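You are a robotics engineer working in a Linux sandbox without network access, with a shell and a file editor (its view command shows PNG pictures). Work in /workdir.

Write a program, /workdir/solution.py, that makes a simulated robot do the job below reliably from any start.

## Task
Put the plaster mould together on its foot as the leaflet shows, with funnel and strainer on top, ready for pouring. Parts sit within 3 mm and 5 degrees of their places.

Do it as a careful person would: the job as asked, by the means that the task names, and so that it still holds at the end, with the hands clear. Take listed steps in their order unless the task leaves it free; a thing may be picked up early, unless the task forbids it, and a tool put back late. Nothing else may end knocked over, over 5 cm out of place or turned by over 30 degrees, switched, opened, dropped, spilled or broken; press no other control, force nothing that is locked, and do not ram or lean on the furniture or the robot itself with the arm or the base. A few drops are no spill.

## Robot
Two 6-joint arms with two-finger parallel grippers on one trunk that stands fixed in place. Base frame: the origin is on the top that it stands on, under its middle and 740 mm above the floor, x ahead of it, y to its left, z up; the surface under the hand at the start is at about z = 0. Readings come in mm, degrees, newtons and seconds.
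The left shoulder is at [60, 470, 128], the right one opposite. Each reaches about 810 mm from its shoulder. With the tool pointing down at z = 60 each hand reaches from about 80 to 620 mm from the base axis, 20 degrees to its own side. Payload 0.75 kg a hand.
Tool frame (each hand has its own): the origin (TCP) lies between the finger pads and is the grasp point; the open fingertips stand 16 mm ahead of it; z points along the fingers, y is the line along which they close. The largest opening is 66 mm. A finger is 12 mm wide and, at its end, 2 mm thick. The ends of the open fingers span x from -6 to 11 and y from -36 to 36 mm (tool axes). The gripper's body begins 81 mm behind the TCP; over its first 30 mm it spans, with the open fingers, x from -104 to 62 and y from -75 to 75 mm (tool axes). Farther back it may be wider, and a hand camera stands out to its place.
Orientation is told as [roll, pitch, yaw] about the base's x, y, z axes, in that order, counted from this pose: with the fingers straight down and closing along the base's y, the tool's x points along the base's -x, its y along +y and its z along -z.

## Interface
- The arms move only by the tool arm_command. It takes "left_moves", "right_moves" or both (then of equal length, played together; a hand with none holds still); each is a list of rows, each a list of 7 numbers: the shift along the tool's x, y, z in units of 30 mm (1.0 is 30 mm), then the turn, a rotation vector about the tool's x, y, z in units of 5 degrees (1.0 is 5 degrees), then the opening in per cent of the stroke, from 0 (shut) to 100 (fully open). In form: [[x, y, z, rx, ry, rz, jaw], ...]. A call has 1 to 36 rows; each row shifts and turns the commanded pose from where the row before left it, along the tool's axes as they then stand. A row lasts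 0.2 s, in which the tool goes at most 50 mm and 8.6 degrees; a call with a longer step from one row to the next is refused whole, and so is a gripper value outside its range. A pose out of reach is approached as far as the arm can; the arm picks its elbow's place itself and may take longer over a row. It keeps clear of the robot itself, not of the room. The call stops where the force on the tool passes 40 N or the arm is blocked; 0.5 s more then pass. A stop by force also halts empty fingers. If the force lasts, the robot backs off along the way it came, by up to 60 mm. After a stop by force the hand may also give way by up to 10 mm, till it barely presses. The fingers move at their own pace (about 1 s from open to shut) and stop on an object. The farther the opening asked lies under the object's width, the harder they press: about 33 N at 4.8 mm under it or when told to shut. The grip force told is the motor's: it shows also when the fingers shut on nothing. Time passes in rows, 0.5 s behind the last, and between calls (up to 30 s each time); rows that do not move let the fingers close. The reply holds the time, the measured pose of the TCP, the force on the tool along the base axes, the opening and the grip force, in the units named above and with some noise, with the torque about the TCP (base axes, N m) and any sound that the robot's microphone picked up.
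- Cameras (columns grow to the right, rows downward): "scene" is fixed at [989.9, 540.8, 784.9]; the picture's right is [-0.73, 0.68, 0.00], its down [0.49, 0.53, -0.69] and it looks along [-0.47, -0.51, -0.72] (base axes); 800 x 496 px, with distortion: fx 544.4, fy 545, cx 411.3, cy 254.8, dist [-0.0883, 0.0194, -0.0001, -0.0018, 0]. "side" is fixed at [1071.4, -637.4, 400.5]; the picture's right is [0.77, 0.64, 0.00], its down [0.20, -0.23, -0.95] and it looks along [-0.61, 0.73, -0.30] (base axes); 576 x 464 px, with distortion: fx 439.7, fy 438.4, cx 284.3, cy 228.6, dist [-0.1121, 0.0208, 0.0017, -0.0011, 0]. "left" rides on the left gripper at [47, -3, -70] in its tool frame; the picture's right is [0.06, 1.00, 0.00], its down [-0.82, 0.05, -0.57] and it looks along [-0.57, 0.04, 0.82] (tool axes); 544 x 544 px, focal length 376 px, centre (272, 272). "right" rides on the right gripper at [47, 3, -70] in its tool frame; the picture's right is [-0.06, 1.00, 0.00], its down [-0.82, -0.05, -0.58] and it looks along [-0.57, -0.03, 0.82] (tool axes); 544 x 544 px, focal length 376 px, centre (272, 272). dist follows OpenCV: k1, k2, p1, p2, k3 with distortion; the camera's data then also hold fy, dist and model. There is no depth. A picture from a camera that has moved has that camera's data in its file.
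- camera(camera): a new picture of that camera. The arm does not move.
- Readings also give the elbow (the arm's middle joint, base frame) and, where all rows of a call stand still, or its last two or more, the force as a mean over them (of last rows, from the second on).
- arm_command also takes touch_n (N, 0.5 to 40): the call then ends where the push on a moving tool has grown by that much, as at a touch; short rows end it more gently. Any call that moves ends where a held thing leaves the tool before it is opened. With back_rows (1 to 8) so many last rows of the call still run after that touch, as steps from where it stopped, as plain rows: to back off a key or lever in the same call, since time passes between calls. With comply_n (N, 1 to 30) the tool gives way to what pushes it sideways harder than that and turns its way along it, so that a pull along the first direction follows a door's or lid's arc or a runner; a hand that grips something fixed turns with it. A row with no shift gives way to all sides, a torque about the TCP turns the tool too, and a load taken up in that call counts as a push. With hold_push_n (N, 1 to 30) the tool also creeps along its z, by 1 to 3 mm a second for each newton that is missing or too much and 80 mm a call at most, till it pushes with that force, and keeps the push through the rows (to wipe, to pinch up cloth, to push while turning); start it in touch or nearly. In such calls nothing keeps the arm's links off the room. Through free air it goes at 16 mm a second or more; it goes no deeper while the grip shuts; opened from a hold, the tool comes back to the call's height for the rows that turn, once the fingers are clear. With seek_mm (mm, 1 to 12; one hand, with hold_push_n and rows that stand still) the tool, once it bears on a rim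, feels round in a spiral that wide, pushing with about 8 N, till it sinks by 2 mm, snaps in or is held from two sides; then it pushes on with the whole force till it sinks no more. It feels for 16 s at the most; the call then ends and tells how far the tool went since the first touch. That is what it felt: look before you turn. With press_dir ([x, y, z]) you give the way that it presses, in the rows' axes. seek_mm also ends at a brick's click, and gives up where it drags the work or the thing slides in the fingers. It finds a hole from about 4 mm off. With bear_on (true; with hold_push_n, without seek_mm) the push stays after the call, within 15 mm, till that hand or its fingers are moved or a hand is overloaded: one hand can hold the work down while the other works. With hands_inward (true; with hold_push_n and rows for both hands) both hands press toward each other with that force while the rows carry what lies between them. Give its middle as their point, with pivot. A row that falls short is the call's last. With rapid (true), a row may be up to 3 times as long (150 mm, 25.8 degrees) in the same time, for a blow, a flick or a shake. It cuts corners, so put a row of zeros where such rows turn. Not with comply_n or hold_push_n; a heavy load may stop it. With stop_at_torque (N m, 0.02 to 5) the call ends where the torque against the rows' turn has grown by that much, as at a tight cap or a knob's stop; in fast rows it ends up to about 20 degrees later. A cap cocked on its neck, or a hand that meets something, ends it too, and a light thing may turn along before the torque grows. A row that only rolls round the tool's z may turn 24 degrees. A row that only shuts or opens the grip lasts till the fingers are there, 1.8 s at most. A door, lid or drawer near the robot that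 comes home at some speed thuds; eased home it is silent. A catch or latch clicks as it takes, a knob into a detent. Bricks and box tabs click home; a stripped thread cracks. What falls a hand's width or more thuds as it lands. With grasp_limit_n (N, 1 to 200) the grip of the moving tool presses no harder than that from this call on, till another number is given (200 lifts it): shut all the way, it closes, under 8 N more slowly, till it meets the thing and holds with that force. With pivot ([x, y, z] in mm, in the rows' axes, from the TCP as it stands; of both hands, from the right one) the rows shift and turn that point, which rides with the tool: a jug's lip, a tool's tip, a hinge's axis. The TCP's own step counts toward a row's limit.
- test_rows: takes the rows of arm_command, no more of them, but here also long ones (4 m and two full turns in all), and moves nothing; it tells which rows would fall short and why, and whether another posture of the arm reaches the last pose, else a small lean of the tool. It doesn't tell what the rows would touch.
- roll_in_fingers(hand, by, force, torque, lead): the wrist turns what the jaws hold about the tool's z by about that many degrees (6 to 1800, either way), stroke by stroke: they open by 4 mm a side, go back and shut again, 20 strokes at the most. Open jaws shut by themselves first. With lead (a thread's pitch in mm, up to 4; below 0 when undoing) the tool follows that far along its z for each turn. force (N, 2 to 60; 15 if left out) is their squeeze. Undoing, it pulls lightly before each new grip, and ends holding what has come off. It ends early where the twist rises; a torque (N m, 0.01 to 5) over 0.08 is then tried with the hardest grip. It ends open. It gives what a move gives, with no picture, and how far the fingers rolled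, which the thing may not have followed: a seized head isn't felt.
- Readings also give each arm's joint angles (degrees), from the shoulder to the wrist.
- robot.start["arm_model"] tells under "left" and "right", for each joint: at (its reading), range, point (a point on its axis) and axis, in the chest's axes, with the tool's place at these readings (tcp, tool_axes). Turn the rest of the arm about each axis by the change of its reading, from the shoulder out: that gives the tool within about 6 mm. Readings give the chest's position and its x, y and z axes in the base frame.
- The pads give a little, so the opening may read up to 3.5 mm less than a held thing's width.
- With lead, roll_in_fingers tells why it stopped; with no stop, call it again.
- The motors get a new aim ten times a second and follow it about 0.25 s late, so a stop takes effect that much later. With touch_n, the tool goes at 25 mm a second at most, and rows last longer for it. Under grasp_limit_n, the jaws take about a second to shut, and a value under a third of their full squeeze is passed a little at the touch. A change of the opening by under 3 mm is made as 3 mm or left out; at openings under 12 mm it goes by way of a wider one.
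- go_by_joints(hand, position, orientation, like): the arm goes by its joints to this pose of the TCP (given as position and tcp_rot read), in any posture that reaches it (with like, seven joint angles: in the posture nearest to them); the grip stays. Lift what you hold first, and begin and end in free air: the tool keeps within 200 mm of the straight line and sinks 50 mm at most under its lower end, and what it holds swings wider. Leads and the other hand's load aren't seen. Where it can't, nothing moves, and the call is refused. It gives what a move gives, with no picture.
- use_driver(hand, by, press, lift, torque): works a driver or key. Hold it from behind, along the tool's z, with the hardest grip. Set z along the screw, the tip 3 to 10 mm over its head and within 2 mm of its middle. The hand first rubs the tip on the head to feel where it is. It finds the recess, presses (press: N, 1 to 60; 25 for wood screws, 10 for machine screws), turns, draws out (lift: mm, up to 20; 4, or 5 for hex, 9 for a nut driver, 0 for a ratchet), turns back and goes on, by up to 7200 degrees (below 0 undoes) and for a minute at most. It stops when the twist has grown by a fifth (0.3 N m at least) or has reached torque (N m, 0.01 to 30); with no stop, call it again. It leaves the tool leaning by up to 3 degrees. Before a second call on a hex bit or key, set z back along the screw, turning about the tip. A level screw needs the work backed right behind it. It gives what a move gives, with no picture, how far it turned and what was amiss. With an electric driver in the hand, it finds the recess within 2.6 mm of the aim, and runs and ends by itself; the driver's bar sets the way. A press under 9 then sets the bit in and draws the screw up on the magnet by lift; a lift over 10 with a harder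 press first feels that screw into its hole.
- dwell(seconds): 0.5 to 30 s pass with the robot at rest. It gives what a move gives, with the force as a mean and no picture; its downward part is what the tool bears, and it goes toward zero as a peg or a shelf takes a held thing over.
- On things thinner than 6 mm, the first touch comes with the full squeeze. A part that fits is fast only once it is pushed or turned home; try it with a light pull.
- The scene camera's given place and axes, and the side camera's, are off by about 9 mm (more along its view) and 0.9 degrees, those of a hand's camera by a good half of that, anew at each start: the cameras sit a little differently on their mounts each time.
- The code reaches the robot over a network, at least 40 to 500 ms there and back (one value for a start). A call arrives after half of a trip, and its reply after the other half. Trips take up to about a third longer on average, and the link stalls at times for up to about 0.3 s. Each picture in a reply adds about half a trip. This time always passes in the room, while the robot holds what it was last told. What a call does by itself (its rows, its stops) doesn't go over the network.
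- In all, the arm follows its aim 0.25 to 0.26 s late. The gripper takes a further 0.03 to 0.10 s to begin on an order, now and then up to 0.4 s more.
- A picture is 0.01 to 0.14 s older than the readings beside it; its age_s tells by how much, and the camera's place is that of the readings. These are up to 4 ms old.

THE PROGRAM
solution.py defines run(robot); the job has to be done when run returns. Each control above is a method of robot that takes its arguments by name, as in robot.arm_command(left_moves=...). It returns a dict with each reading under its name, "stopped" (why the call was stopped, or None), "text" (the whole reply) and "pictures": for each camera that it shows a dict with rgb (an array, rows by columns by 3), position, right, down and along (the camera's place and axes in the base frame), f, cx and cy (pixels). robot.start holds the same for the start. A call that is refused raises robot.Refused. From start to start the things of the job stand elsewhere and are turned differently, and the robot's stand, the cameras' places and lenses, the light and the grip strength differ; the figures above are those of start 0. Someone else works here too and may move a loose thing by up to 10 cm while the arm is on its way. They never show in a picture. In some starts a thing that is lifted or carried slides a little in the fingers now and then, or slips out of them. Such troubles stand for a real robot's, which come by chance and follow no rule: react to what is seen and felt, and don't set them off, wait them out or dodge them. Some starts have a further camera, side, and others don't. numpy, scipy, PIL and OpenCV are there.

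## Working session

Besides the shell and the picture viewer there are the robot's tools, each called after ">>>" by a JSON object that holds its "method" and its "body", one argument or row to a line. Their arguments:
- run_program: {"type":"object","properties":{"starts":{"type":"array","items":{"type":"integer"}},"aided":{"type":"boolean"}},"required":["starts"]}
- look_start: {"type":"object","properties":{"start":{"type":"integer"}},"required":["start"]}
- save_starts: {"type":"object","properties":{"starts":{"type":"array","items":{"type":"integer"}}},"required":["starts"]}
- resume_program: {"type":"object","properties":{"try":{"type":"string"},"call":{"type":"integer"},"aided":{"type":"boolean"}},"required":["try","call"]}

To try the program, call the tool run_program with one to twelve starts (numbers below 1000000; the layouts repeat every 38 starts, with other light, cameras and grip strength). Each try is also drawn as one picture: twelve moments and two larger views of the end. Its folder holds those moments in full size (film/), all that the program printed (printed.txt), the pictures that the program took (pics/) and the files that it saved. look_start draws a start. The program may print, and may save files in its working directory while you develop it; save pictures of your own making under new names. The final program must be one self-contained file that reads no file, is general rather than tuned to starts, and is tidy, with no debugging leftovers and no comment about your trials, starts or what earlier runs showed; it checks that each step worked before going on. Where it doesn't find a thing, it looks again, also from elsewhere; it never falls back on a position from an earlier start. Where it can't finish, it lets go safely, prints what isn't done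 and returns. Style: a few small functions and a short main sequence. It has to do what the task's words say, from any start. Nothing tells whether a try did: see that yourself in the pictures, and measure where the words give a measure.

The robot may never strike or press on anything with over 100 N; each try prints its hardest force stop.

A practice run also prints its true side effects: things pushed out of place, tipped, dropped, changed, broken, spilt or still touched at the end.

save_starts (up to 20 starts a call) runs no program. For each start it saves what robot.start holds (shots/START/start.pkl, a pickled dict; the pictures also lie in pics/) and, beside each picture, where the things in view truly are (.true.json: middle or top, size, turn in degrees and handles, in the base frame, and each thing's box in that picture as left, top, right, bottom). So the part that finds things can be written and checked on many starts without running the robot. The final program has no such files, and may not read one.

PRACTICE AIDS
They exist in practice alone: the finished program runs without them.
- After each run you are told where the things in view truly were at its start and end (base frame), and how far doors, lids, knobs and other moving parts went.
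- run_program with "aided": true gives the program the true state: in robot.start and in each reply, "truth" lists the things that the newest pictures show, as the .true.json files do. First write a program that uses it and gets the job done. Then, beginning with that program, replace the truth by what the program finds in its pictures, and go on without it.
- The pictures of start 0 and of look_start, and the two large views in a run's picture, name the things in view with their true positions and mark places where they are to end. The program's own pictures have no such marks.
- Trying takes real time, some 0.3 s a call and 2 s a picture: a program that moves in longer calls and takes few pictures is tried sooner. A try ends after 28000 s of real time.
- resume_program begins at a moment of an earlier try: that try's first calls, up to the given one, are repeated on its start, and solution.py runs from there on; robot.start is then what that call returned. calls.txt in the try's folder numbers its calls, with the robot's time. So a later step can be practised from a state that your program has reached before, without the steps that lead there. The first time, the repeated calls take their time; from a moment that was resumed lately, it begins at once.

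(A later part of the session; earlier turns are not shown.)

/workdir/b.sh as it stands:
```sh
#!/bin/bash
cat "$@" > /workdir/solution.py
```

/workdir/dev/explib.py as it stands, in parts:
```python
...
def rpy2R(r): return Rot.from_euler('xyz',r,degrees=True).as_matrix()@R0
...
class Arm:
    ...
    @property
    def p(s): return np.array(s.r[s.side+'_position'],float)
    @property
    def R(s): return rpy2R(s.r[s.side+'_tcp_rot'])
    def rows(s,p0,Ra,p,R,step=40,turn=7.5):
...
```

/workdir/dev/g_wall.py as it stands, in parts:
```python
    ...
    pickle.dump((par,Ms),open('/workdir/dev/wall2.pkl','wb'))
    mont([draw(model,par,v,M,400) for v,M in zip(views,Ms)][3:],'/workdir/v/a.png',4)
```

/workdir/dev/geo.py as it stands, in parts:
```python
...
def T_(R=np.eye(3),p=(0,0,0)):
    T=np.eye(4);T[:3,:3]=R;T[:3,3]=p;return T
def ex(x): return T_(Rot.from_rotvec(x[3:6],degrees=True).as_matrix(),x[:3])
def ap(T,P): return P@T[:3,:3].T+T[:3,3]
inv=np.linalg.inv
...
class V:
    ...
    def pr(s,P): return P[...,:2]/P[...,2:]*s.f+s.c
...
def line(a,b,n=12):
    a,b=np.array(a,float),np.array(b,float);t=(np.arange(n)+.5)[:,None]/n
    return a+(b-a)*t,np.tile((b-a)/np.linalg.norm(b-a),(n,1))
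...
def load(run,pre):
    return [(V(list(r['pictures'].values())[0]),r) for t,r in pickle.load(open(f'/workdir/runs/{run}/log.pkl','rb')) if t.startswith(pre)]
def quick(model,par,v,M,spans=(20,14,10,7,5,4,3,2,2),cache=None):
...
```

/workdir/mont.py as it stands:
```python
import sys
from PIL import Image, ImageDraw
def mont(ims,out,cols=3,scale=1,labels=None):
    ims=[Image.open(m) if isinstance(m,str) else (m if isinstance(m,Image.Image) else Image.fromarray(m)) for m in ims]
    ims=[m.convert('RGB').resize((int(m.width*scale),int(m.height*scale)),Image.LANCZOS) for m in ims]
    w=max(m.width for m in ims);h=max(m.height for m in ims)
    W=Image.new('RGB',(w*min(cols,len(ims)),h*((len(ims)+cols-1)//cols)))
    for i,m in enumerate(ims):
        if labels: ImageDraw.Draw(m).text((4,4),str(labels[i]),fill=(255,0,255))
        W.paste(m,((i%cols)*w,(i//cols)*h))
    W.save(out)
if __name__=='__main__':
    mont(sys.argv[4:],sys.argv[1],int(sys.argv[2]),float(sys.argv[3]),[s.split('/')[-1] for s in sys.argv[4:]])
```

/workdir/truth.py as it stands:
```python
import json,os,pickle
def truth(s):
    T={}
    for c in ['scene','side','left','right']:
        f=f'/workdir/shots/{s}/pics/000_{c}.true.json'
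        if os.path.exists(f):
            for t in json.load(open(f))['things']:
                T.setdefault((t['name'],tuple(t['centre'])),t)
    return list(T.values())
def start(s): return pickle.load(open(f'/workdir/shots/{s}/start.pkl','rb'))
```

View /workdir/v/b.png

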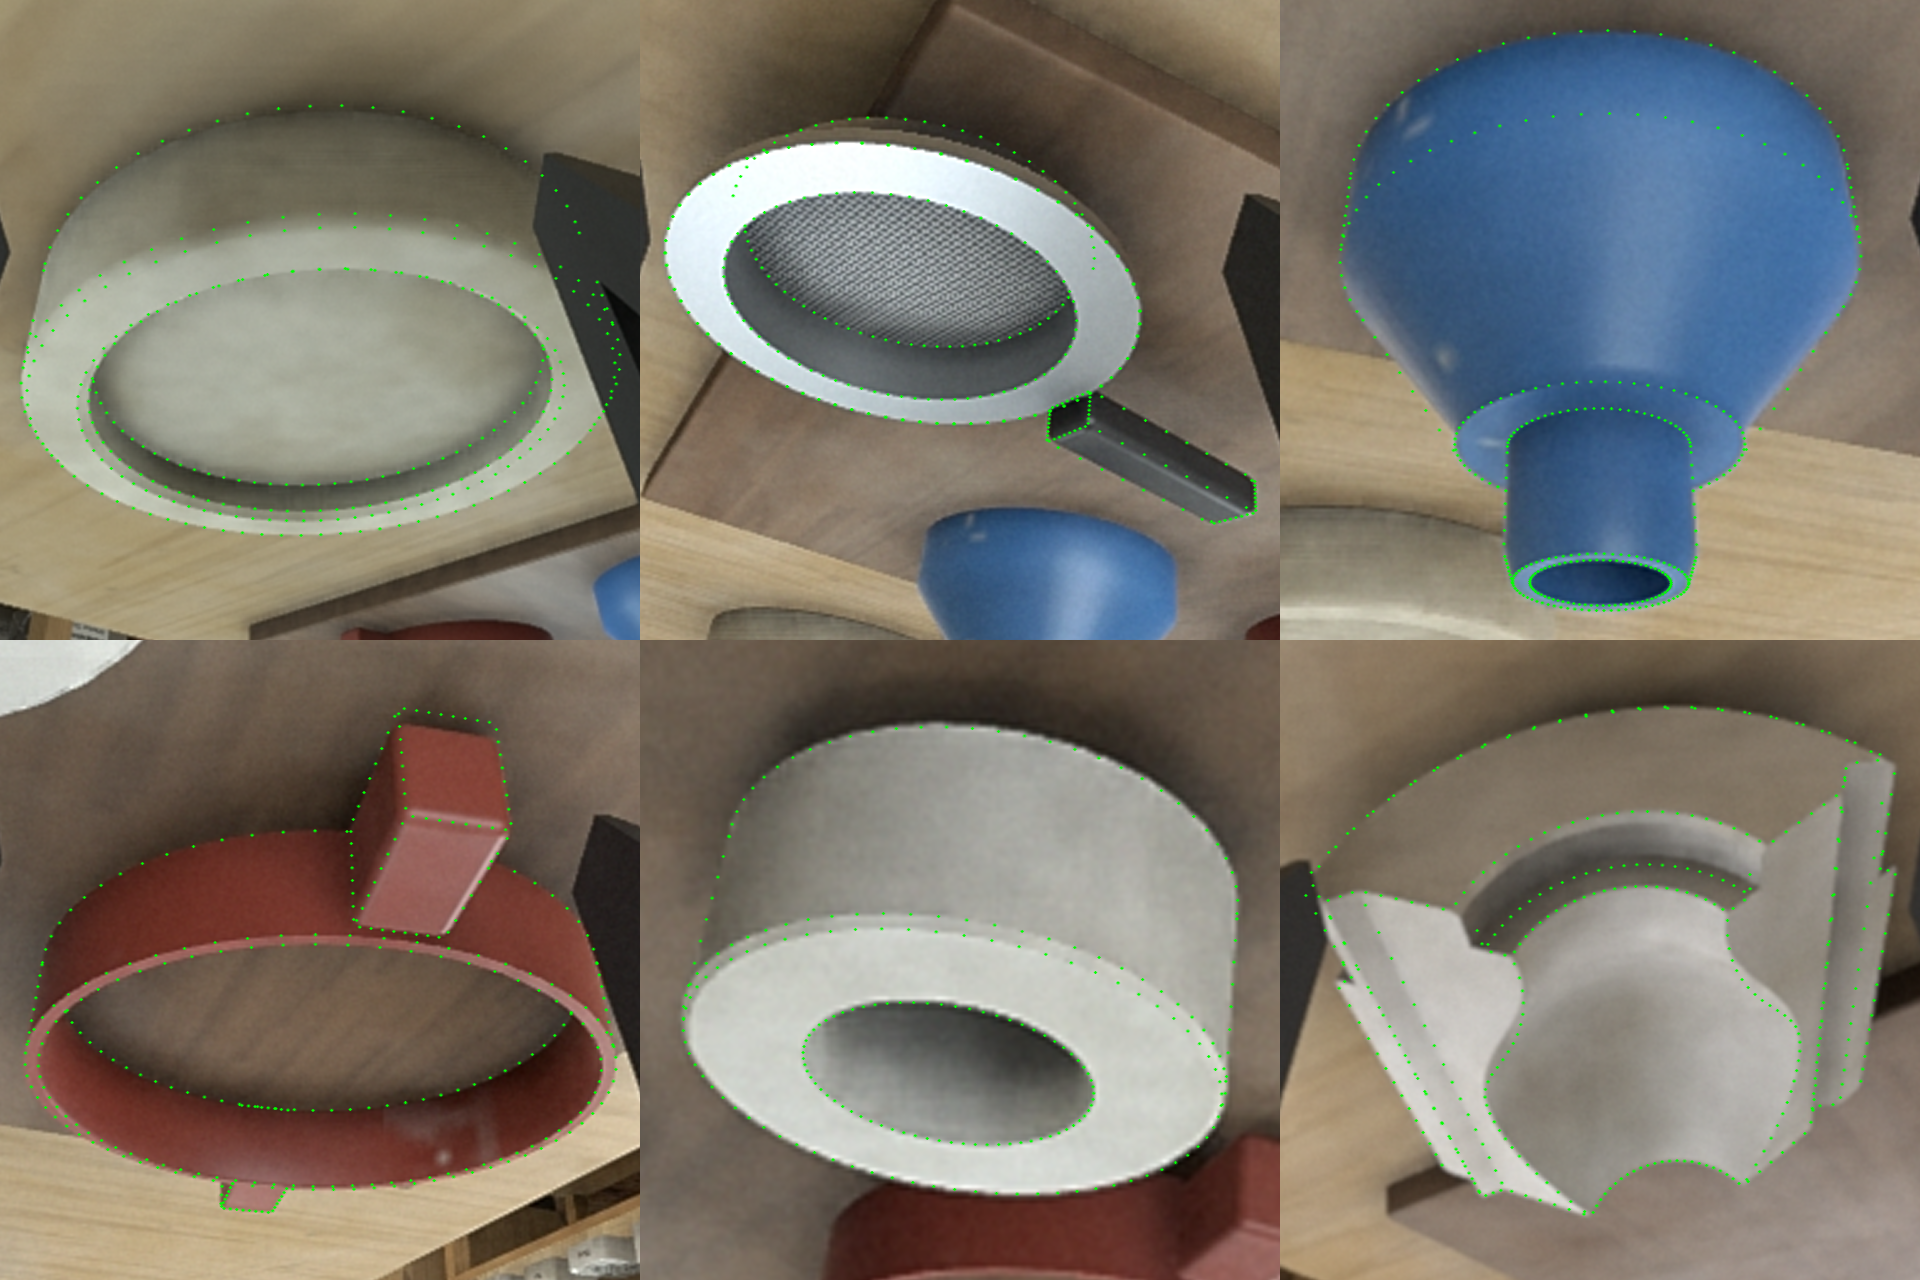

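```bash
cd /workdir
cd dev && cat > g_finger.py <<'E'
from geo import *
from truth import start
from explib import rpy2R
from scipy.sparse import lil_matrix
data=[];mounts={}
def add(key,side,pic,r):
    v=V(pic);Tt=T_(rpy2R(r[side+'_tcp_rot']),r[side+'_position']);N=inv(Tt)@v.T
    data.append((key,v,r[side+'_width']));mounts.setdefault(key,N)
for s in range(38):
    st=start(s)
    for side in('left','right'): add((s,side),side,st['pictures'][side],st)
for t,r in pickle.load(open('/workdir/runs/007_start16/log.pkl','rb')):
    if t.startswith('jaw') and not t.endswith('t0'):
        side='left' if 'left' in t else 'right';add((16,side),side,r['pictures'][side],r['read'])
NOM={}
for side in('left','right'):
    A=np.array([mounts[s,side] for s in range(38)]);print(side,A[:,:3,3].mean(0).round(2),A[:,:3,3].std(0).round(2),Rot.from_matrix(A[:,:3,:3]).mean().as_rotvec(degrees=True).round(3),np.degrees((Rot.from_matrix(A[:,:3,:3])*Rot.from_matrix(A[:,:3,:3]).mean().inv()).magnitude()).max())
    NOM[side]=T_(Rot.from_matrix(A[:,:3,:3]).mean().as_matrix(),A[:,:3,3].mean(0))
print('f',sorted(set(round(d[1].f) for d in data)))
g0=np.array([10.7,0.,16.5, 1.2,0.,16.5, -14.,1.5, 1.5,11.,9.5,10.7,16.5])
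def fing(g,w):
    P=[];D=[];S=[]
    for sg in(-1,1):
        f=lambda x,y,z:(x,sg*(y+w/2),z)
        for (a,b,n) in[(f(g[11],g[8],g[12]-.5),f(g[9],g[10],-12),24),(f(*g[3:6]),f(*g[0:3]),8),(f(g[6],g[7],-25),f(*g[3:6]),30)]:
            p,d=line(a,b,n);P.append(p);D.append(d*sg)
    return np.vstack(P),np.vstack(D)
def measure(v,M,g,w,R):
    P,D=fing(g,w);uv=v.pr(ap(M,P));t=v.pr(ap(M,P+D*.1))-uv;t/=np.linalg.norm(t,axis=1)[:,None];n=t[:,::-1]*[-1,1]
    s=np.arange(-R-3,R+3.1,.5);q=(uv[:,None]+n[:,None]*s[None,:,None]).astype(np.float32)
    L=cv2.remap(v.im,q[...,0],q[...,1],cv2.INTER_CUBIC,borderMode=cv2.BORDER_REPLICATE).mean(2)
    G=(L[:,7:-5]-L[:,5:-7])*(L[:,:-12]<85);s=s[6:-6]
    k=np.clip((G*np.exp(-.5*(s/R)**2)).argmax(1),1,len(s)-2);i=np.arange(len(k));a,b,c=G[i,k-1],G[i,k],G[i,k+1]
    o=s[k]+np.clip(.25*(a-c)/np.minimum(a-2*b+c,-1e-6),-.5,.5);q=uv+n*o[:,None]
    return q,n,((b>5)&(q>3).all(1)&(q<540).all(1))*1.
keys=list(mounts);X=np.zeros((len(keys),6));g=g0.copy()
for R,geo in[(50,0),(35,0),(20,0),(20,1),(12,1),(8,1),(5,1),(3,1),(3,1)]:
    obs=[measure(v,inv(NOM[k[1]]@ex(X[keys.index(k)])),g,w,R) for k,v,w in data]
    idx=[keys.index(d[0]) for d in data]
    for it in range(4):
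        n=len(g)+X.size;H=np.zeros((n,n));b=np.zeros(n);allr=[]
        for (k,v,w),(q,nn,ok),j in zip(data,obs,idx):
            f=lambda g,x:((v.pr(ap(inv(NOM[k[1]]@ex(x)),fing(g,w)[0]))-q)*nn).sum(1)
            r=f(g,X[j]);Jg=[(f(g+e*.01,X[j])-r)/.01*geo for e in np.eye(len(g))] if geo else [r*0]*len(g);Jx=[(f(g,X[j]+e*.01)-r)/.01 for e in np.eye(6)]
            Jm=np.array(Jg+Jx).T;wt=ok/(1+(r/(R/5))**2)/(R/5)**2;I=np.r_[np.arange(len(g)),len(g)+6*j+np.arange(6)]
            H[np.ix_(I,I)]+=(Jm.T*wt)@Jm;b[I]-=(Jm.T*wt)@r;allr.append(r[ok>0])
        pw=np.r_[np.full(len(g),.05),np.tile([1/9,1/9,1/16,8,8,8],len(keys))];x=np.r_[g-g0,X.ravel()]
        d=np.linalg.solve(H+np.diag(pw),b-pw*x);g+=d[:len(g)];X+=d[len(g):].reshape(-1,6)
    print(R,np.median(abs(np.concatenate(allr))).round(3),g.round(2))
print('mount sd',X.std(0).round(2),'mean',X.mean(0).round(2),'max',abs(X).max(0).round(1))
print(X[keys.index((16,'right'))].round(2),X[keys.index((0,'right'))].round(2),X[keys.index((0,'left'))].round(2))
pickle.dump((g,NOM,dict(zip(keys,X))),open('finger.pkl','wb'))
ims=[]
for j in(0,13,40,78):
    k,v,w=data[j];im=v.rgb.copy()
    for q in v.pr(ap(inv(NOM[k[1]]@ex(X[keys.index(k)])),fing(g,w)[0])): cv2.circle(im,tuple(np.round(q*16).astype(int).tolist()),14,(0,255,0),-1,cv2.LINE_AA,4)
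    ims.append(im[130:])
mont(ims,'/workdir/v/a.png',2,1.2)
E
time python3 g_finger.py
```

```text
left [ 47.22  -2.81 -69.89] [0.26 0.24 0.17] [-28.089 -26.451  83.633] 0.16565261120055041
right [ 47.47   2.78 -69.43] [0.98 0.83 0.37] [-26.892 -28.54   90.215] 0.23150420446175785
f [376]
50 18.306 [ 10.7   0.   16.5   1.2   0.   16.5 -14.    1.5   1.5  11.    9.5  10.7
  16.5]
35 10.959 [ 10.7   0.   16.5   1.2   0.   16.5 -14.    1.5   1.5  11.    9.5  10.7
  16.5]
20 7.126 [ 10.7   0.   16.5   1.2   0.   16.5 -14.    1.5   1.5  11.    9.5  10.7
  16.5]
20 6.825 [ 10.05   0.49  13.3   -1.17  -0.93  12.08 -11.88  -0.56  -2.75  15.66
  -4.56   9.12  15.01]
12 2.95 [11.64 -0.68 10.3  -0.64 -1.01 11.83 -9.27 -1.39  2.84 16.29 -6.57  6.64
 12.51]
8 1.114 [  7.83  -0.24  12.75   1.44  -2.63   7.49 -10.25  -0.72   5.42  16.41
  -6.1    3.43  22.03]
5 0.888 [19.11 -1.52  9.61  2.39 -3.37  6.23 -9.59 -1.03  6.36 16.47 -6.36  1.84
 26.19]
3 0.468 [16.37 -3.75  5.66  3.06 -4.03  3.67 -8.58 -1.54  9.32 16.4  -6.35 -2.09
 36.18]
3 0.429 [12.31 -4.5   2.62  3.94 -4.6   2.03 -8.84 -1.3   5.8  16.5  -6.39  1.88
 26.5 ]
mount sd [4.11 4.75 7.05 0.37 0.4  0.18] mean [0.55 0.01 0.53 0.01 0.04 0.01] max [ 9.3 13.5 20.2  1.7  1.7  0.8]
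[-1.    6.13  9.48 -1.35  0.04 -0.43] [-2.87  3.43  6.94  0.03 -0.01  0.12] [ 1.88  6.03  3.09 -0.02  0.14 -0.06]
real	0m9.965s
user	0m9.152s
sys	0m0.689s
```

View /workdir/v/a.png

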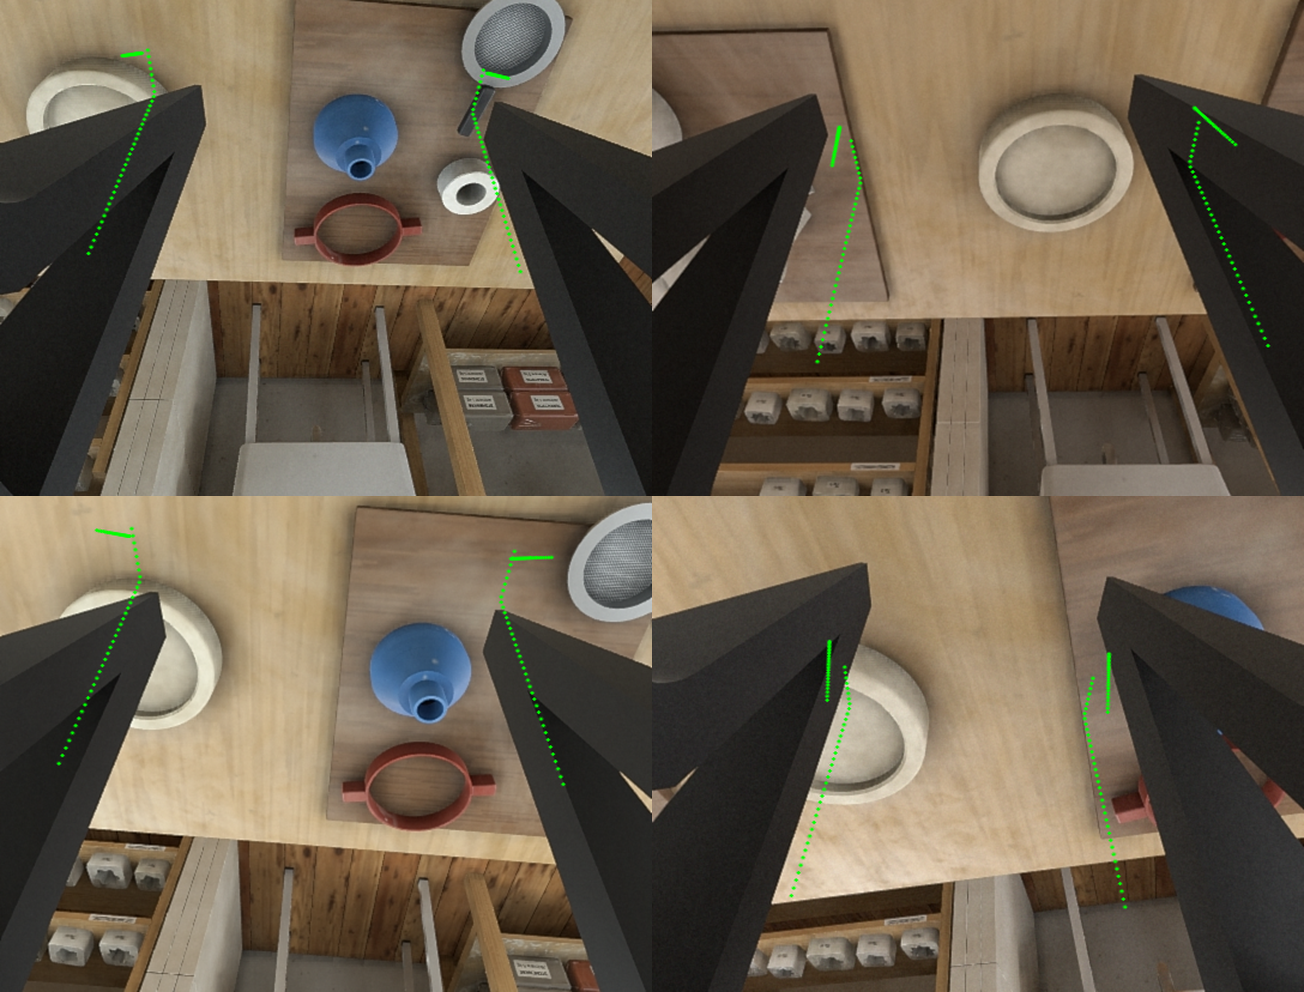

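```bash
cd /workdir/dev && python3 - <<'E'
s=open('g_finger.py').read()
s=s.replace("-14.,1.5, 1.5,11.,9.5,10.7,16.5])","-10.,1.0, 2.,13.,10.,10.7,15.])").replace("g[12]-.5)","15.)").replace("f(g[9],g[10],-12)","f(g[9],g[10],-10)")
s=s.replace("    s=np.arange(-R-3","    I=v.pr(ap(M,np.array([[4,-w/2-2,0],[4,w/2+2,0]])));n*=np.sign(((uv-np.repeat(I,62,0))*n).sum(1))[:,None]\n    s=np.arange(-R-3")
s=s.replace("(f(*g[3:6]),f(*g[0:3]),8),(f(g[6],g[7],-25),f(*g[3:6]),30)","(f(g[3]+1,g[4],g[5]),f(g[3]+8.5,g[4],g[5]),8),(f(g[6],g[7],-25),f(g[3]-.5,g[1],14),30)")
open('g_finger.py','w').write(s)
E
python3 g_finger.py
```

```text
left [ 47.22  -2.81 -69.89] [0.26 0.24 0.17] [-28.089 -26.451  83.633] 0.16565261120055041
right [ 47.47   2.78 -69.43] [0.98 0.83 0.37] [-26.892 -28.54   90.215] 0.23150420446175785
f [376]
50 2.203 [ 10.7   0.   16.5   1.2   0.   16.5 -10.    1.    2.   13.   10.   10.7
  15. ]
35 2.035 [ 10.7   0.   16.5   1.2   0.   16.5 -10.    1.    2.   13.   10.   10.7
  15. ]
20 1.841 [ 10.7   0.   16.5   1.2   0.   16.5 -10.    1.    2.   13.   10.   10.7
  15. ]
20 0.187 [ 10.7   -0.2   16.5   -0.96  -0.28  15.3  -15.03   3.38   2.02  13.38
  12.82   8.79  15.  ]
12 0.129 [ 10.7    0.14  16.5   -1.5   -0.12  15.81 -15.82   3.91   2.57  13.9
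  13.     8.75  15.  ]
8 0.096 [ 10.7    0.16  16.5   -1.52  -0.09  15.88 -15.89   3.95   2.44  13.94
  12.89   8.8   15.  ]
5 0.078 [ 10.7    0.14  16.5   -1.49  -0.09  15.91 -15.99   4.     2.32  13.94
  12.89   8.83  15.  ]
3 0.072 [ 10.7    0.11  16.5   -1.44  -0.09  15.89 -16.07   4.05   2.24  13.93
  12.92   8.85  15.  ]
3 0.071 [ 10.7    0.1   16.5   -1.37  -0.09  15.8  -16.01   4.04   2.19  13.93
  12.88   8.85  15.  ]
mount sd [3.06 2.64 6.09 0.29 0.37 0.29] mean [-0.91 -0.04 -0.1  -0.02 -0.02 -0.04] max [10.   6.5 16.4  0.8  0.9  0.8]
[ -2.66  -0.87 -10.23  -0.47   0.12  -0.14] [ 2.85 -2.03  0.17  0.26 -0.2  -0.27] [-4.28 -0.75 -8.85 -0.09 -0.29 -0.06]
```

View /workdir/v/a.png

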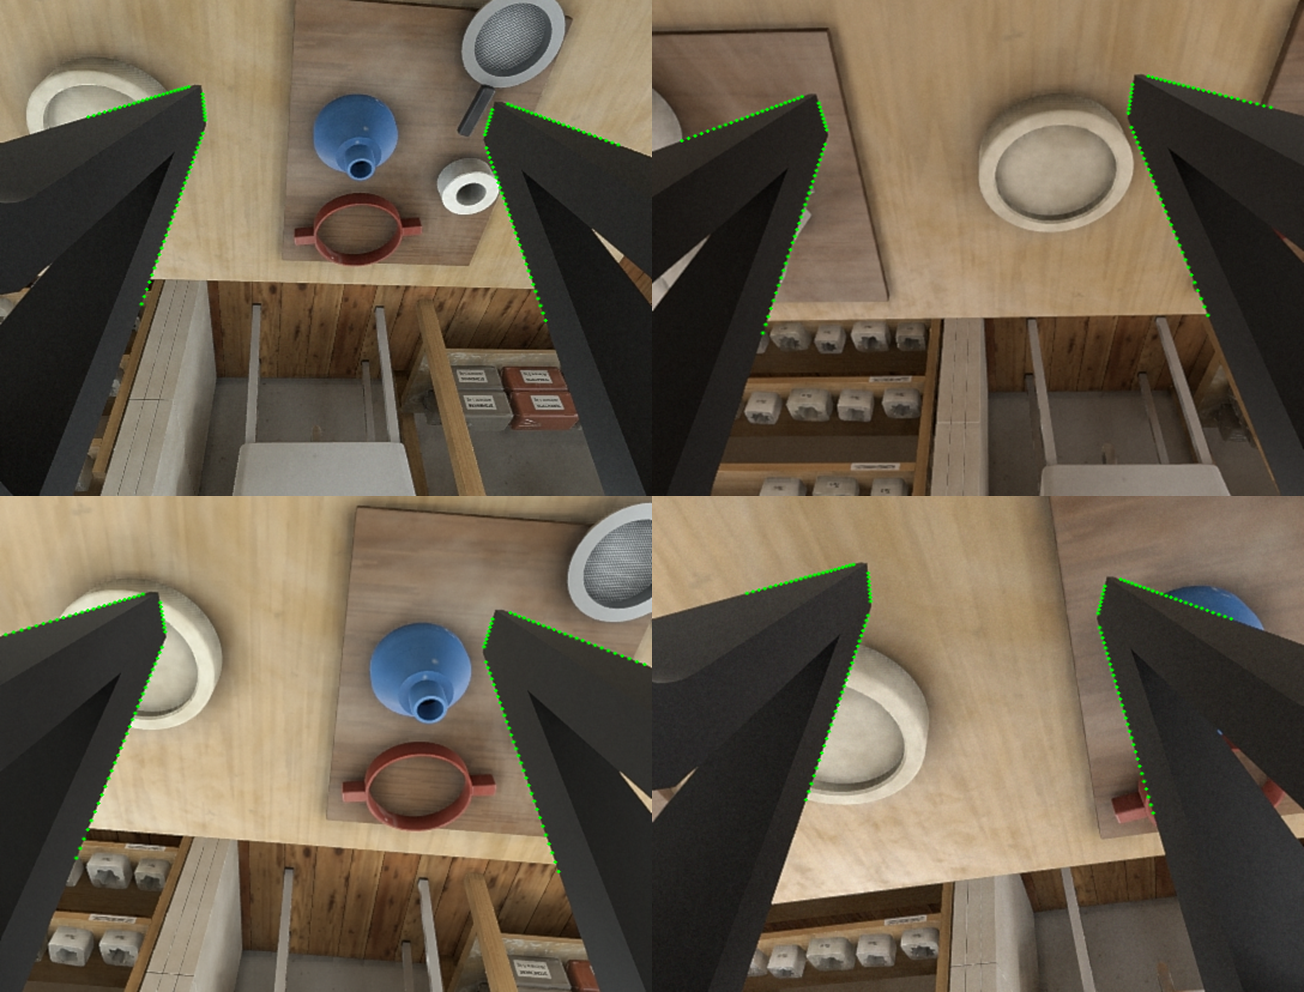

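```bash
cd /workdir
mkdir -p src && cat > src/10_math.py <<'E'
"""Puts the plaster vase mould together on its foot, in the order of its leaflet.

Parts are found by fitting their edges to pictures. One hand carries a part while the
other hand's camera watches and steers it into place. Units: mm, degrees, newtons.
"""
import cv2
import numpy as np
from scipy.spatial.transform import Rotation

# ---------------------------------------------------------------- poses

UP = np.array([0.0, 0.0, 1.0])
inv = np.linalg.inv
norm = np.linalg.norm


def shift(x=0.0, y=0.0, z=0.0):
    pose = np.eye(4)
    pose[:3, 3] = x, y, z
    return pose


def turn(axis, degrees):
    i, j = {"x": (1, 2), "y": (2, 0), "z": (0, 1)}[axis]
    pose = np.eye(4)
    pose[i, i] = pose[j, j] = np.cos(np.radians(degrees))
    pose[j, i] = np.sin(np.radians(degrees))
    pose[i, j] = -pose[j, i]
    return pose


def make_pose(axes, position):
    pose = shift(*position)
    pose[:3, :3] = axes
    return pose


def rotation(vector):
    return cv2.Rodrigues(np.radians(np.asarray(vector, float)))[0]


def rotation_vector(axes):
    return Rotation.from_matrix(axes[:3, :3]).as_rotvec(degrees=True)


def apply(pose, points):
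    return np.asarray(points, float) @ pose[:3, :3].T + pose[:3, 3]


def nudged(pose, step, pivot):
    """The pose shifted by step[:3] and turned about the pivot by the rotation vector step[3:]."""
    axes = rotation(step[3:])
    return make_pose(axes @ pose[:3, :3], axes @ (pose[:3, 3] - pivot) + pivot + step[:3])


def step_between(start, end, pivot):
    """The step with which nudged() turns start into end."""
    motion = end @ inv(start)
    return np.r_[apply(motion, pivot) - pivot, rotation_vector(motion)]


def unit(vector):
    return vector / (norm(vector, axis=-1, keepdims=True) + 1e-12)


def bearing(vector):
    return np.degrees(np.arctan2(vector[1], vector[0]))


def wrap(degrees, period=360):
    return (degrees + period / 2) % period - period / 2


def tilt_of(pose):
    return np.degrees(np.arccos(np.clip(pose[2, 2], -1, 1)))


E
cat > src/20_shapes.py <<'E'
# ---------------------------------------------------------------- shapes of the parts

def line(start, end, spacing=2.5):
    """Points along an edge, each followed by the edge's direction."""
    start, end = np.array(start, float), np.array(end, float)
    count = max(1, round(norm(end - start) / spacing))
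    points = start + (end - start) * (np.arange(count)[:, None] + 0.5) / count
    return np.hstack([points, np.tile(unit(end - start), (count, 1))])


def ring(radius, z, half_angle):
    count = round(np.radians(2 * half_angle) * radius / 2.5)
    angle = np.radians(half_angle) * ((2 * np.arange(count) + 1) / count - 1)
    cos, sin = np.cos(angle), np.sin(angle)
    return np.column_stack([radius * cos, radius * sin, z + 0 * cos, -sin, cos, 0 * cos])


def box_edges(low, high):
    corners = [np.where([k & 1, k & 2, k & 4], high, low) for k in range(8)]
    return [line(corners[k], corners[k | bit]) for k in range(8) for bit in (1, 2, 4) if not k & bit]


class Shape:
    """A turned part: its (radius, height) profile, the corners of it that show as rings, and
    the stretches of it that show as an outline. Lugs and handles are boxes."""

    def __init__(self, name, colour, profile, rings, sides, boxes=(), lines=(), half_angle=180, spin=None):
        self.name, self.colour, self.half_angle, self.spin = name, colour, half_angle, spin
        self.profile, self.sides, self.boxes = np.array(profile, float), sides, np.array(boxes, float)
        self.fixed_edges = np.vstack([ring(*profile[i], half_angle) for i in rings] + list(lines)
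                                     + [edge for box in boxes for edge in box_edges(*box)])
        rims = [ring(r, z, half_angle)[:, :3] for r, z in profile if r > 1]
        self.hull = np.vstack(rims + [self.fixed_edges[:, :3]])
        self.middle = (self.hull.min(0) + self.hull.max(0)) / 2
        self.radius = norm(self.hull - self.middle, axis=1).max()
        section = np.zeros((400, 300), np.uint8)
        cv2.fillPoly(section, [np.round((self.profile + [0, 2]) * 64).astype(np.int32)], 1, shift=4)
        self.depth = cv2.distanceTransform(section, cv2.DIST_L2, 3) / 4

    def contains(self, points):
        x, y, z = np.moveaxis(points, -1, 0)
        radius = np.hypot(x, y)
        rows, columns = np.clip(z * 4 + 8.5, 0, 399).astype(int), np.minimum(radius * 4 + 0.5, 299).astype(int)
        inside = self.depth[rows, columns] > 0.45
        if self.half_angle < 180:
            key = np.maximum(0, 3.1 - 0.8 * abs(radius - KEY_RADIUS))
            inside &= 0.866 * x - 0.5 * abs(y) > 0.45 - np.sign(y) * key
        for low, high in self.boxes:
            inside |= ((points > low + 0.3) & (points < high - 0.3)).all(-1)
        return inside

    def edges(self, eye):
        """The fixed edges, and the outline of the round faces as seen from the eye."""
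        found = [self.fixed_edges]
        for i in self.sides:
            (r0, z0), (r1, z1) = self.profile[i], self.profile[i + 1]
            cos = (r0 - (r1 - r0) / (z1 - z0) * (z0 - eye[2])) / max(np.hypot(eye[0], eye[1]), 1e-6)
            for sign in (-1, 1) if abs(cos) < 1 else ():
                angle = wrap(bearing(eye) + sign * np.degrees(np.arccos(cos)))
                if abs(angle) < self.half_angle:
                    found.append(line(*apply(turn("z", angle), [(r0, 0, z0), (r1, 0, z1)])))
        return np.vstack(found)


KEY_RADIUS = 40.8
WALL_PROFILE = [(50.9, 0), (50.9, 66.2), (46.9, 66.2), (46.9, 88.1), (44.85, 90), (23.1, 90), (20.9, 88),
                (20.9, 83.1), (16.4, 83.1), (16.3, 76), (17.5, 70), (20.3, 62), (24.3, 55), (28.3, 48),
                (31, 42), (32.1, 36), (31.7, 30), (30.3, 22), (27.9, 15), (23.3, 7), (17.7, 0)]


def wall_face_edges(side, key_width):
    """The edges of one joint face of a wall: its groove (side -1) or its tongue (side 1)."""
    def at(radius, z, height=0.0):
        return apply(turn("z", 60 * side), (radius, height - 0.15 * side, z))

    inner, outer = KEY_RADIUS - key_width, KEY_RADIUS + key_width
    outline = WALL_PROFILE[:4], [(inner, 90)] + WALL_PROFILE[5:] + [(inner, 0), (inner, 90)]
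    edges = [line(at(*a), at(*b)) for chain in outline for a, b in zip(chain, chain[1:])]
    edges += [line(at(KEY_RADIUS, 0, 3.1), at(KEY_RADIUS, 90, 3.1)), line(at(outer, 0), at(outer, 66))]
    return edges + [line(at(r, z), at(KEY_RADIUS, z, 3.1)) for r in (inner, outer) for z in (0, 90)]


FOOT = Shape("foot", "cream", [(0, 0), (66, 0), (66, 28.3), (64.5, 30), (54.1, 30), (52, 28), (52, 20), (0, 20)],
             rings=[1, 2, 3, 4, 5, 6], sides=[1])
WALL = Shape("wall", "white", WALL_PROFILE, rings=[0, 1, 2, 3, 4, 5, 8, 20], sides=[0, 2], half_angle=59.8,
             lines=wall_face_edges(-1, 4.2) + wall_face_edges(1, 3.8), spin=360)
HOOP = Shape("hoop", "red", [(48.3, 0), (50.8, 0), (50.8, 18), (48.4, 18)], rings=[0, 1, 2, 3], sides=[1], spin=180,
             boxes=[((50.5, -6.2, 1.5), (73, 6.2, 16.5)), ((-73, -6.2, 1.5), (-50.5, 6.2, 16.5))])
COLLAR = Shape("collar", "white", [(14.2, 0), (19.5, 0), (20, 6.5), (29, 6.5), (29, 29.3), (28.4, 30.5),
                                   (15.6, 30.5), (14.2, 29)], rings=[0, 1, 3, 4, 5, 6], sides=[3])
FUNNEL = Shape("funnel", "blue", [(9.7, 0), (12, 0), (13.4, 4.2), (13.4, 20.1), (21.1, 20.1), (41, 50), (41, 64),
                                  (38, 64), (38, 51), (18.5, 23), (9.7, 22)],
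               rings=[0, 1, 3, 4, 5, 6, 7], sides=[1, 2, 4, 5])
STRAINER = Shape("strainer", "grey", [(0, 0), (34.6, 0), (34.6, 11.5), (43, 11.5), (43, 13.9), (32.3, 13.9),
                                      (31.9, 1), (0, 1)], rings=[1, 3, 4, 5, 6], sides=[1], spin=360,
                 boxes=[((42.6, -5.9, 13.3), (91.7, 5.9, 21))])


class Gripper:
    """The room that a gripper takes at some opening, in its tool frame."""
    middle, radius = np.array([0.0, 0.0, -70.0]), 150.0

    def __init__(self, width, margin):
        self.width, self.margin = width, margin

    def contains(self, points):
        x, y, z = np.moveaxis(points, -1, 0)
        back, out, margin = 16 - z, abs(y) - self.width / 2, self.margin
        finger = ((back > -margin) & (back < 100) & (out > -margin) & (out < np.minimum(2 + 0.45 * back, 34) + margin)
                  & (x > -1.4 - 0.36 * back - margin) & (x < np.minimum(8.7 + 0.21 * back, 22) + margin))
        knuckle = (z < -30) & (z > -85) & (out > -margin) & (out < 34 + margin) & (x > 0) & (x < 24 + margin)
        body = (z < -78) & (abs(y) < np.where(z > -112, 70, 35)) & (abs(x + 5) < 35)
        return finger | knuckle | body


class Thing:
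    """A shape at a pose. sd tells how far off that pose may be: x, y, z, then turns about them."""

    def __init__(self, shape, pose, sd=None):
        self.shape, self.pose, self.sd, self.score = shape, pose, sd, 0.0

    @property
    def pivot(self):
        return apply(self.pose, self.shape.middle)


E
cat > src/30_vision.py <<'E'
# ---------------------------------------------------------------- fitting shapes to pictures

class View:
    """A picture without distortion, and the pose of its camera (x right, y down, z along)."""

    def __init__(self, picture):
        self.rgb = np.ascontiguousarray(picture["rgb"])
        self.focus = np.array([picture["f"], picture.get("fy", picture["f"])], float)
        self.centre = np.array([picture["cx"], picture["cy"]]) - 0.5
        if "dist" in picture:
            lens = np.array([[self.focus[0], 0, self.centre[0]], [0, self.focus[1], self.centre[1]], [0, 0, 1]])
            self.rgb = cv2.undistort(self.rgb, lens, np.array(picture["dist"], float))
        left, _, right = np.linalg.svd(np.column_stack([picture[axis] for axis in ("right", "down", "along")]))
        self.pose = make_pose(left @ right, picture["position"])
        self.size = np.array(self.rgb.shape[1::-1])
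        self.smooth = cv2.GaussianBlur(self.rgb.astype(np.float32), (0, 0), 0.75)
        self.grain = max(0.5, float(np.median(abs(np.diff(self.smooth, axis=1)))))
        self.sd, self.lever, self.blockers, self.cache = None, np.zeros(3), [], {}

    @property
    def pivot(self):
        return apply(self.pose, self.lever)

    def project(self, points):
        local = (points - self.pose[:3, 3]) @ self.pose[:3, :3]
        return local[..., :2] / np.maximum(local[..., 2:], 1.0) * self.focus + self.centre

    def rays(self, pixels):
        return np.insert((pixels - self.centre) / self.focus, 2, 1.0, axis=-1) @ self.pose[:3, :3].T

    def ground(self, pixels, height):
        rays = self.rays(np.asarray(pixels, float))
        return self.pose[:3, 3] + rays * (height - self.pose[2, 3]) / np.minimum(rays[..., 2:], -1e-3)

    def shows(self, pixels, border=3):
        return ((pixels > border) & (pixels < self.size - 1 - border)).all(-1)

    def trace(self, pose, edges):
        """Where edges at this pose lie in the picture, and the picture's directions across them."""
        pixels = self.project(apply(pose, edges[:, :3]))
        along = self.project(apply(pose, edges[:, :3] + 0.1 * edges[:, 3:])) - pixels
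        return pixels, unit(along)[:, ::-1] * [-1, 1]

    def sample(self, pixels, across, offsets, sideways=0.0):
        spots = (pixels + across[:, ::-1] * [-sideways, sideways])[:, None] + across[:, None] * offsets[:, None]
        spots = spots.astype(np.float32)
        return cv2.remap(self.smooth, spots[..., 0], spots[..., 1], cv2.INTER_CUBIC, borderMode=cv2.BORDER_REPLICATE)

    def steps_across(self, pixels, across, span):
        """The offsets at which the colour steps, within span of each pixel, and how clearly (0 to 1)."""
        offsets = np.arange(-span - 1, span + 1.1, 0.5)
        colours = sum(self.sample(pixels, across, offsets, sideways) for sideways in (-1.3, 0, 1.3)) / 3
        slope = norm(colours[:, 2:] - colours[:, :-2], axis=2) / 1.73
        where, strength = peaks(slope, offsets[1:-1])
        return where, np.clip((strength - 1.5 * self.grain) / (5 + 2 * self.grain), 0, 3) ** 0.5


def peaks(curves, offsets):
    """The refined place and the height of each local maximum; the height is 0 elsewhere."""
    before, here, after = curves[:, :-2], curves[:, 1:-1], curves[:, 2:]
    fine = 0.5 * (before - after) / np.minimum(before - 2 * here + after, -1e-6)
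    return (offsets[1:-1] + np.clip(fine, -0.5, 0.5) * (offsets[1] - offsets[0]),
            np.where((here > before) & (here >= after), here, 0))


def hidden(points, eye, blockers):
    """Which of the points the blockers hide from the eye."""
    result = np.zeros(len(points), bool)
    for blocker in blockers:
        shape, local = blocker.shape, inv(blocker.pose)
        starts, end = apply(local, points), apply(local, eye)
        ways = unit(end - starts)
        nearest = ((shape.middle - starts) * ways).sum(1)
        half = np.sqrt(np.maximum(shape.radius ** 2 - ((shape.middle - starts) ** 2).sum(1) + nearest ** 2, 0))
        first, last = np.maximum(nearest - half, 0.8), np.minimum(nearest + half, norm(end - starts, axis=1) - 8)
        test = np.flatnonzero((last > first) & ~result)
        if len(test):
            along = np.linspace(first[test], last[test], 110, axis=1, dtype=np.float32)[..., None]
            spots = starts[test, None].astype(np.float32) + ways[test, None].astype(np.float32) * along
            result[test] = shape.contains(spots).any(1)
    return result


def visible_edges(view, thing, others=()):
    eye = view.pose[:3, 3]
    edges = thing.shape.edges(apply(inv(thing.pose), eye))
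    points = apply(thing.pose, edges[:, :3])
    not_end_on = abs(((edges[:, 3:] @ thing.pose[:3, :3].T) * unit(eye - points)).sum(1)) < 0.93
    keep = not_end_on & view.shows(view.project(points))
    grippers = [Thing(blocker.shape, view.pose @ blocker.pose) for blocker in view.blockers]
    blockers = [thing] + [other for other in others if other is not thing] + grippers
    return edges[keep][~hidden(points[keep], eye, blockers)]


def edge_equations(view, thing, edges, span):
    """The colour steps near each edge point, and how the point moves in the picture with a
    small shift of the thing or a turn of it about the origin."""
    pixels, across = view.trace(thing.pose, edges)
    points = apply(thing.pose, edges[:, :3])
    local = (points - view.pose[:3, 3]) @ view.pose[:3, :3]
    pull = across * view.focus / local[:, 2:]
    pull = np.column_stack([pull, -(pull * local[:, :2]).sum(1) / local[:, 2]]) @ view.pose[:3, :3].T
    where, clear = view.steps_across(pixels, across, span)
    return points, pull, where, clear * view.shows(pixels)[:, None]


def adjust(views, things, spans, priors=None, edges=None, others=()):
    """Moves those views and things that have an sd till the edges lie on the pictures, looking
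    spans pixels far, round by round. Each thing's score becomes the share of its edges found."""
    free = [item for item in [*views, *things] if item.sd is not None]
    priors = priors or [item.pose for item in free]
    edges = edges or [[visible_edges(view, thing, [*things, *others]) for thing in things] for view in views]
    pairs = [(v, t, e) for v, row in zip(views, edges) for t, e in zip(things, row) if len(e) > 5]
    stiffness = np.concatenate([item.sd for item in free]).astype(float) ** -2
    for thing in things:
        thing.score = 0.0
    if not pairs:
        return
    for span in spans:
        blocks = []
        for view, thing, seen in pairs:
            points, pull, where, clear = edge_equations(view, thing, seen, span)
            signs = [(item is thing) - (item is view) for item in free]
            slope = np.hstack([sign * np.hstack([pull, np.radians(np.cross(points - item.pivot, pull))])
                               for sign, item in zip(signs, free)])
            blocks.append((slope, where, clear, np.full(len(points), things.index(thing))))
        slope, where, clear, owner = (np.concatenate(column) for column in zip(*blocks))
        drift = np.concatenate([step_between(prior, item.pose, item.pivot) for prior, item in zip(priors, free)])
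        step, rows = np.zeros(len(drift)), np.arange(len(slope))
        for width in np.array([0.6, 0.45, 0.33, 0.25]) * span:
            misses = where - (slope @ step)[:, None]
            best = (clear / (1 + (misses / (1.5 * width)) ** 2)).argmax(1)
            miss, found = misses[rows, best], np.minimum(clear[rows, best], 1)
            weight = found / (1 + (miss / width) ** 2) ** 2 / max(1.0, 2 * width) ** 2
            step = np.linalg.solve((slope.T * weight) @ slope + np.diag(stiffness),
                                   (slope.T * weight) @ where[rows, best] - stiffness * drift)
        for k, item in enumerate(free):
            item.pose = nudged(item.pose, step[6 * k:6 * k + 6], item.pivot)
    for k, thing in enumerate(things):
        thing.score = float((found * np.exp(-miss ** 2))[owner == k].sum() / max(30, (owner == k).sum()))


def edge_maps(view):
    """For each of eight directions, how clearly the colour steps that way at each pixel."""
    if "edges" not in view.cache:
        blurred = cv2.GaussianBlur(view.smooth, (0, 0), 0.8)
        dx, dy = cv2.Sobel(blurred, -1, 1, 0) / 8, cv2.Sobel(blurred, -1, 0, 1) / 8
        total = np.sqrt((dx ** 2 + dy ** 2).mean(2)) + 1e-6
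        clear = np.clip((total - view.grain) / (4 + view.grain), 0, 1.5) ** 0.7
        maps = [np.sqrt(((dx * np.cos(a) + dy * np.sin(a)) ** 2).mean(2)) / total for a in np.arange(8) * np.pi / 8]
        view.cache["edges"] = [(clear * share ** 6).astype(np.float32) for share in maps]
    return view.cache["edges"]


def sum_of_shifts(maps, pixels, reach):
    """The mean of maps[k] at pixels[k] + shift, for all shifts up to reach."""
    total = np.zeros((2 * reach + 1, 2 * reach + 1), np.float32)
    for layer, (x, y) in zip(maps, np.round(pixels).astype(int) - reach):
        window = layer[max(y, 0):max(y + 2 * reach + 1, 0), max(x, 0):max(x + 2 * reach + 1, 0)]
        total[max(-y, 0):max(-y, 0) + window.shape[0], max(-x, 0):max(-x, 0) + window.shape[1]] += window
    return total / max(len(pixels), 1)


def edge_shifts(view, things, edges, reach):
    """How well the things' edges lie on the picture, for all shifts up to reach."""
    pixels, across = (np.vstack(x) for x in zip(*[view.trace(t.pose, e) for t, e in zip(things, edges)]))
    directions = np.round(np.arctan2(across[:, 1], across[:, 0]) * 8 / np.pi).astype(int) % 8
    return sum_of_shifts([edge_maps(view)[k] for k in directions], pixels, reach)


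def sideways_step(view, point, pixels):
    """The step that moves a point by so many pixels in the picture."""
    depth = (point - view.pose[:3, 3]) @ view.pose[:3, 2]
    return np.r_[view.pose[:3, :2] @ (pixels / view.focus * depth), 0, 0, 0]


def track(view, things, reach, others=(), tries=6):
    """Fits one free view to fixed things, or one free thing to a view, from up to reach mm off."""
    free = view if view.sd is not None else things[0]
    prior, scene = free.pose, [*things, *others]
    edges = [visible_edges(view, thing, scene) for thing in things]
    counts = np.array([len(seen) for seen in edges])
    if counts.sum() < 20:
        return 0.0
    centre = np.vstack([apply(t.pose, e[:, :3]) for t, e in zip(things, edges)]).mean(0)
    pixels = int(min(90, reach * view.focus[0] / norm(centre - view.pose[:3, 3])) + 2)
    scores = cv2.GaussianBlur(edge_shifts(view, things, edges, pixels), (0, 0), 1.5)
    offset = sideways_step(view, centre, np.array(cv2.minMaxLoc(scores)[3]) - pixels) * (-1 if free is view else 1)
    dice, results = np.random.default_rng(0), []
    for attempt in range(tries):
        jitter = dice.normal(size=6) * np.r_[1, 1, 1, np.minimum(free.sd[3:], 3)] * (attempt > 1)
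        jitter[:3] += view.pose[:3, 2] * dice.normal() * min(reach / 3, 6) * (attempt > 1)
        free.pose = nudged(prior, offset * (attempt != 1) + jitter, centre)
        adjust([view], things, (9, 6, 4, 3, 2), [prior], [edges])
        results.append((counts @ [thing.score for thing in things], free.pose))
    free.pose = max(results, key=lambda result: result[0])[1]
    adjust([view], things, (3, 2, 2), [prior], others=others)
    return counts @ [thing.score for thing in things] / counts.sum()


FINGER_EDGES = [((8.85, 2.19, 15), (13.93, 12.88, -10)), ((-0.37, -0.09, 15.8), (7.13, -0.09, 15.8)),
                ((-1.87, 0.1, 14), (-16.01, 4.04, -25))]


def fit_mount(view, mount, width):
    """The camera's true pose in the tool frame, from the outline of the dark fingers in its
    picture, and the share of that outline found."""
    sides = [np.vstack([line(*np.add(ends, (0, width / 2, 0)) * (1, side, 1), 1.0) for ends in FINGER_EDGES])
             for side in (-1, 1)]
    cores = np.repeat([(4, -width / 2 - 2, 0), (4, width / 2 + 2, 0)], len(sides[0]), axis=0)
    edges, fingers, stiffness = np.vstack(sides), Thing(None, np.eye(4)), np.array([4, 4, 6, 0.4, 0.4, 0.4]) ** -2
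    view.pose, rows = mount, np.arange(len(edges))
    for span in (50, 35, 25, 15, 10, 6, 4, 3):
        pixels, across = view.trace(fingers.pose, edges)
        outward = np.sign(((pixels - view.project(cores)) * across).sum(1))[:, None]
        offsets = np.arange(-span - 3, span + 3.1, 0.5)
        grey = view.sample(pixels, across * outward, offsets).mean(2)
        where, rise = peaks((grey[:, 7:-5] - grey[:, 5:-7]) * (grey[:, :-12] < 90), offsets[6:-6])
        best = (rise * np.exp(-0.5 * (where / span) ** 2)).argmax(1)
        target, found = where[rows, best], (rise[rows, best] > 4) & view.shows(pixels)
        points, pull = edge_equations(view, fingers, edges, 1)[:2]
        slope = -outward * np.hstack([pull, np.radians(np.cross(points - view.pose[:3, 3], pull))])
        drift, step = step_between(mount, view.pose, view.pose[:3, 3]), np.zeros(6)
        for _ in range(5):
            weight = found / ((span / 5) ** 2 + (target - slope @ step) ** 2)
            step = np.linalg.solve((slope.T * weight) @ slope + np.diag(stiffness),
                                   (slope.T * weight) @ target - stiffness * drift)
        view.pose = nudged(view.pose, step, view.pose[:3, 3])
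    return view.pose, np.mean(found & (abs(target - slope @ step) < 0.7))


E
cat > dev/lib.py <<'E'
import sys,glob,pickle,time
sys.path.insert(0,'/workdir')
from truth import truth,start
from mont import mont
for f in sorted(glob.glob('/workdir/src/[1-8]*.py')): exec(compile(open(f).read(),f,'exec'))
SH={'mould foot':(FOOT,(0,0,15),0),'mould wall':(WALL,(12.6,25.2,45),60),'mould hoop':(HOOP,(0,0,9),0),'pouring collar':(COLLAR,(0,0,15.25),0),'slip funnel':(FUNNEL,(0,0,32),0),'slip strainer':(STRAINER,(26,0,10.5),0)}
def tthing(t):
    sh,c,y=SH[t['name']]
    R=turn('z',t['yaw'])@turn('x',180 if t['tilt']>170 else 0)
    return Thing(sh,shift(*t['centre'])@R@shift(*-np.array(c))@turn('z',y))
def tthings(tr,flat=True): return [tthing(t) for t in tr if t['name'] in SH and (not flat or t['tilt'] in(0,180))]
def overlay(view,things,size=None,crop=True,col=(0,255,0)):
    U=[view.project(apply(t.pose,visible_edges(view,t,things)[:,:3])) for t in things];uv=np.vstack(U)
    if size and crop and len(uv): c=(uv.min(0)+uv.max(0))/2;k=size/((uv.max(0)-uv.min(0)).max()+24);S=(size,size)
    else: k=(size or view.size[0])/view.size[0];c=(view.size-1)/2;S=tuple((view.size*k).astype(int).tolist())
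    o=np.array(S)/2-k*c
    im=cv2.warpAffine(view.rgb,np.array([[k,0,o[0]],[0,k,o[1]]]),S,flags=cv2.INTER_CUBIC)
    for q in uv*k+o: cv2.circle(im,tuple(np.round(q*16).astype(int).tolist()),11,col,-1,cv2.LINE_AA,4)
    return im
def readpose(r,side): return shift(*r[side+'_position'])@make_pose(Rotation.from_euler('xyz',r[side+'_tcp_rot'],degrees=True).as_matrix()@np.diag([-1.,1,-1]),(0,0,0))
np.set_printoptions(suppress=True,linewidth=200,precision=2)
E
cd dev && cat > t1.py <<'E'
from lib import *
g,NOM,X=pickle.load(open('finger.pkl','rb'))
E=[];t0=time.time()
for s in range(38):
    st=start(s)
    for side in('left','right'):
        v=View(st['pictures'][side]);m,q=fit_mount(v,NOM[side],st[side+'_width'])
        D=inv(NOM[side])@m;E.append(np.r_[np.r_[D[:3,3],rotation_vector(D)]-X[s,side],q,v.grain])
E=np.array(E);print(E.std(0),abs(E).max(0),E.min(0),time.time()-t0)
for side in NOM: print(side,NOM[side][:3,3],rotation_vector(NOM[side]))
E
python3 t1.py
```

```text
[0.05 0.03 0.02 0.02 0.03 0.   0.04 0.18] [0.13 0.12 0.11 0.08 0.08 0.02 1.   1.63] [-0.12 -0.12 -0.03 -0.08 -0.08 -0.01  0.84  0.55] 2.3687684535980225
left [ 47.22  -2.81 -69.89] [-28.09 -26.45  83.63]
right [ 47.47   2.78 -69.43] [-26.89 -28.54  90.22]
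```

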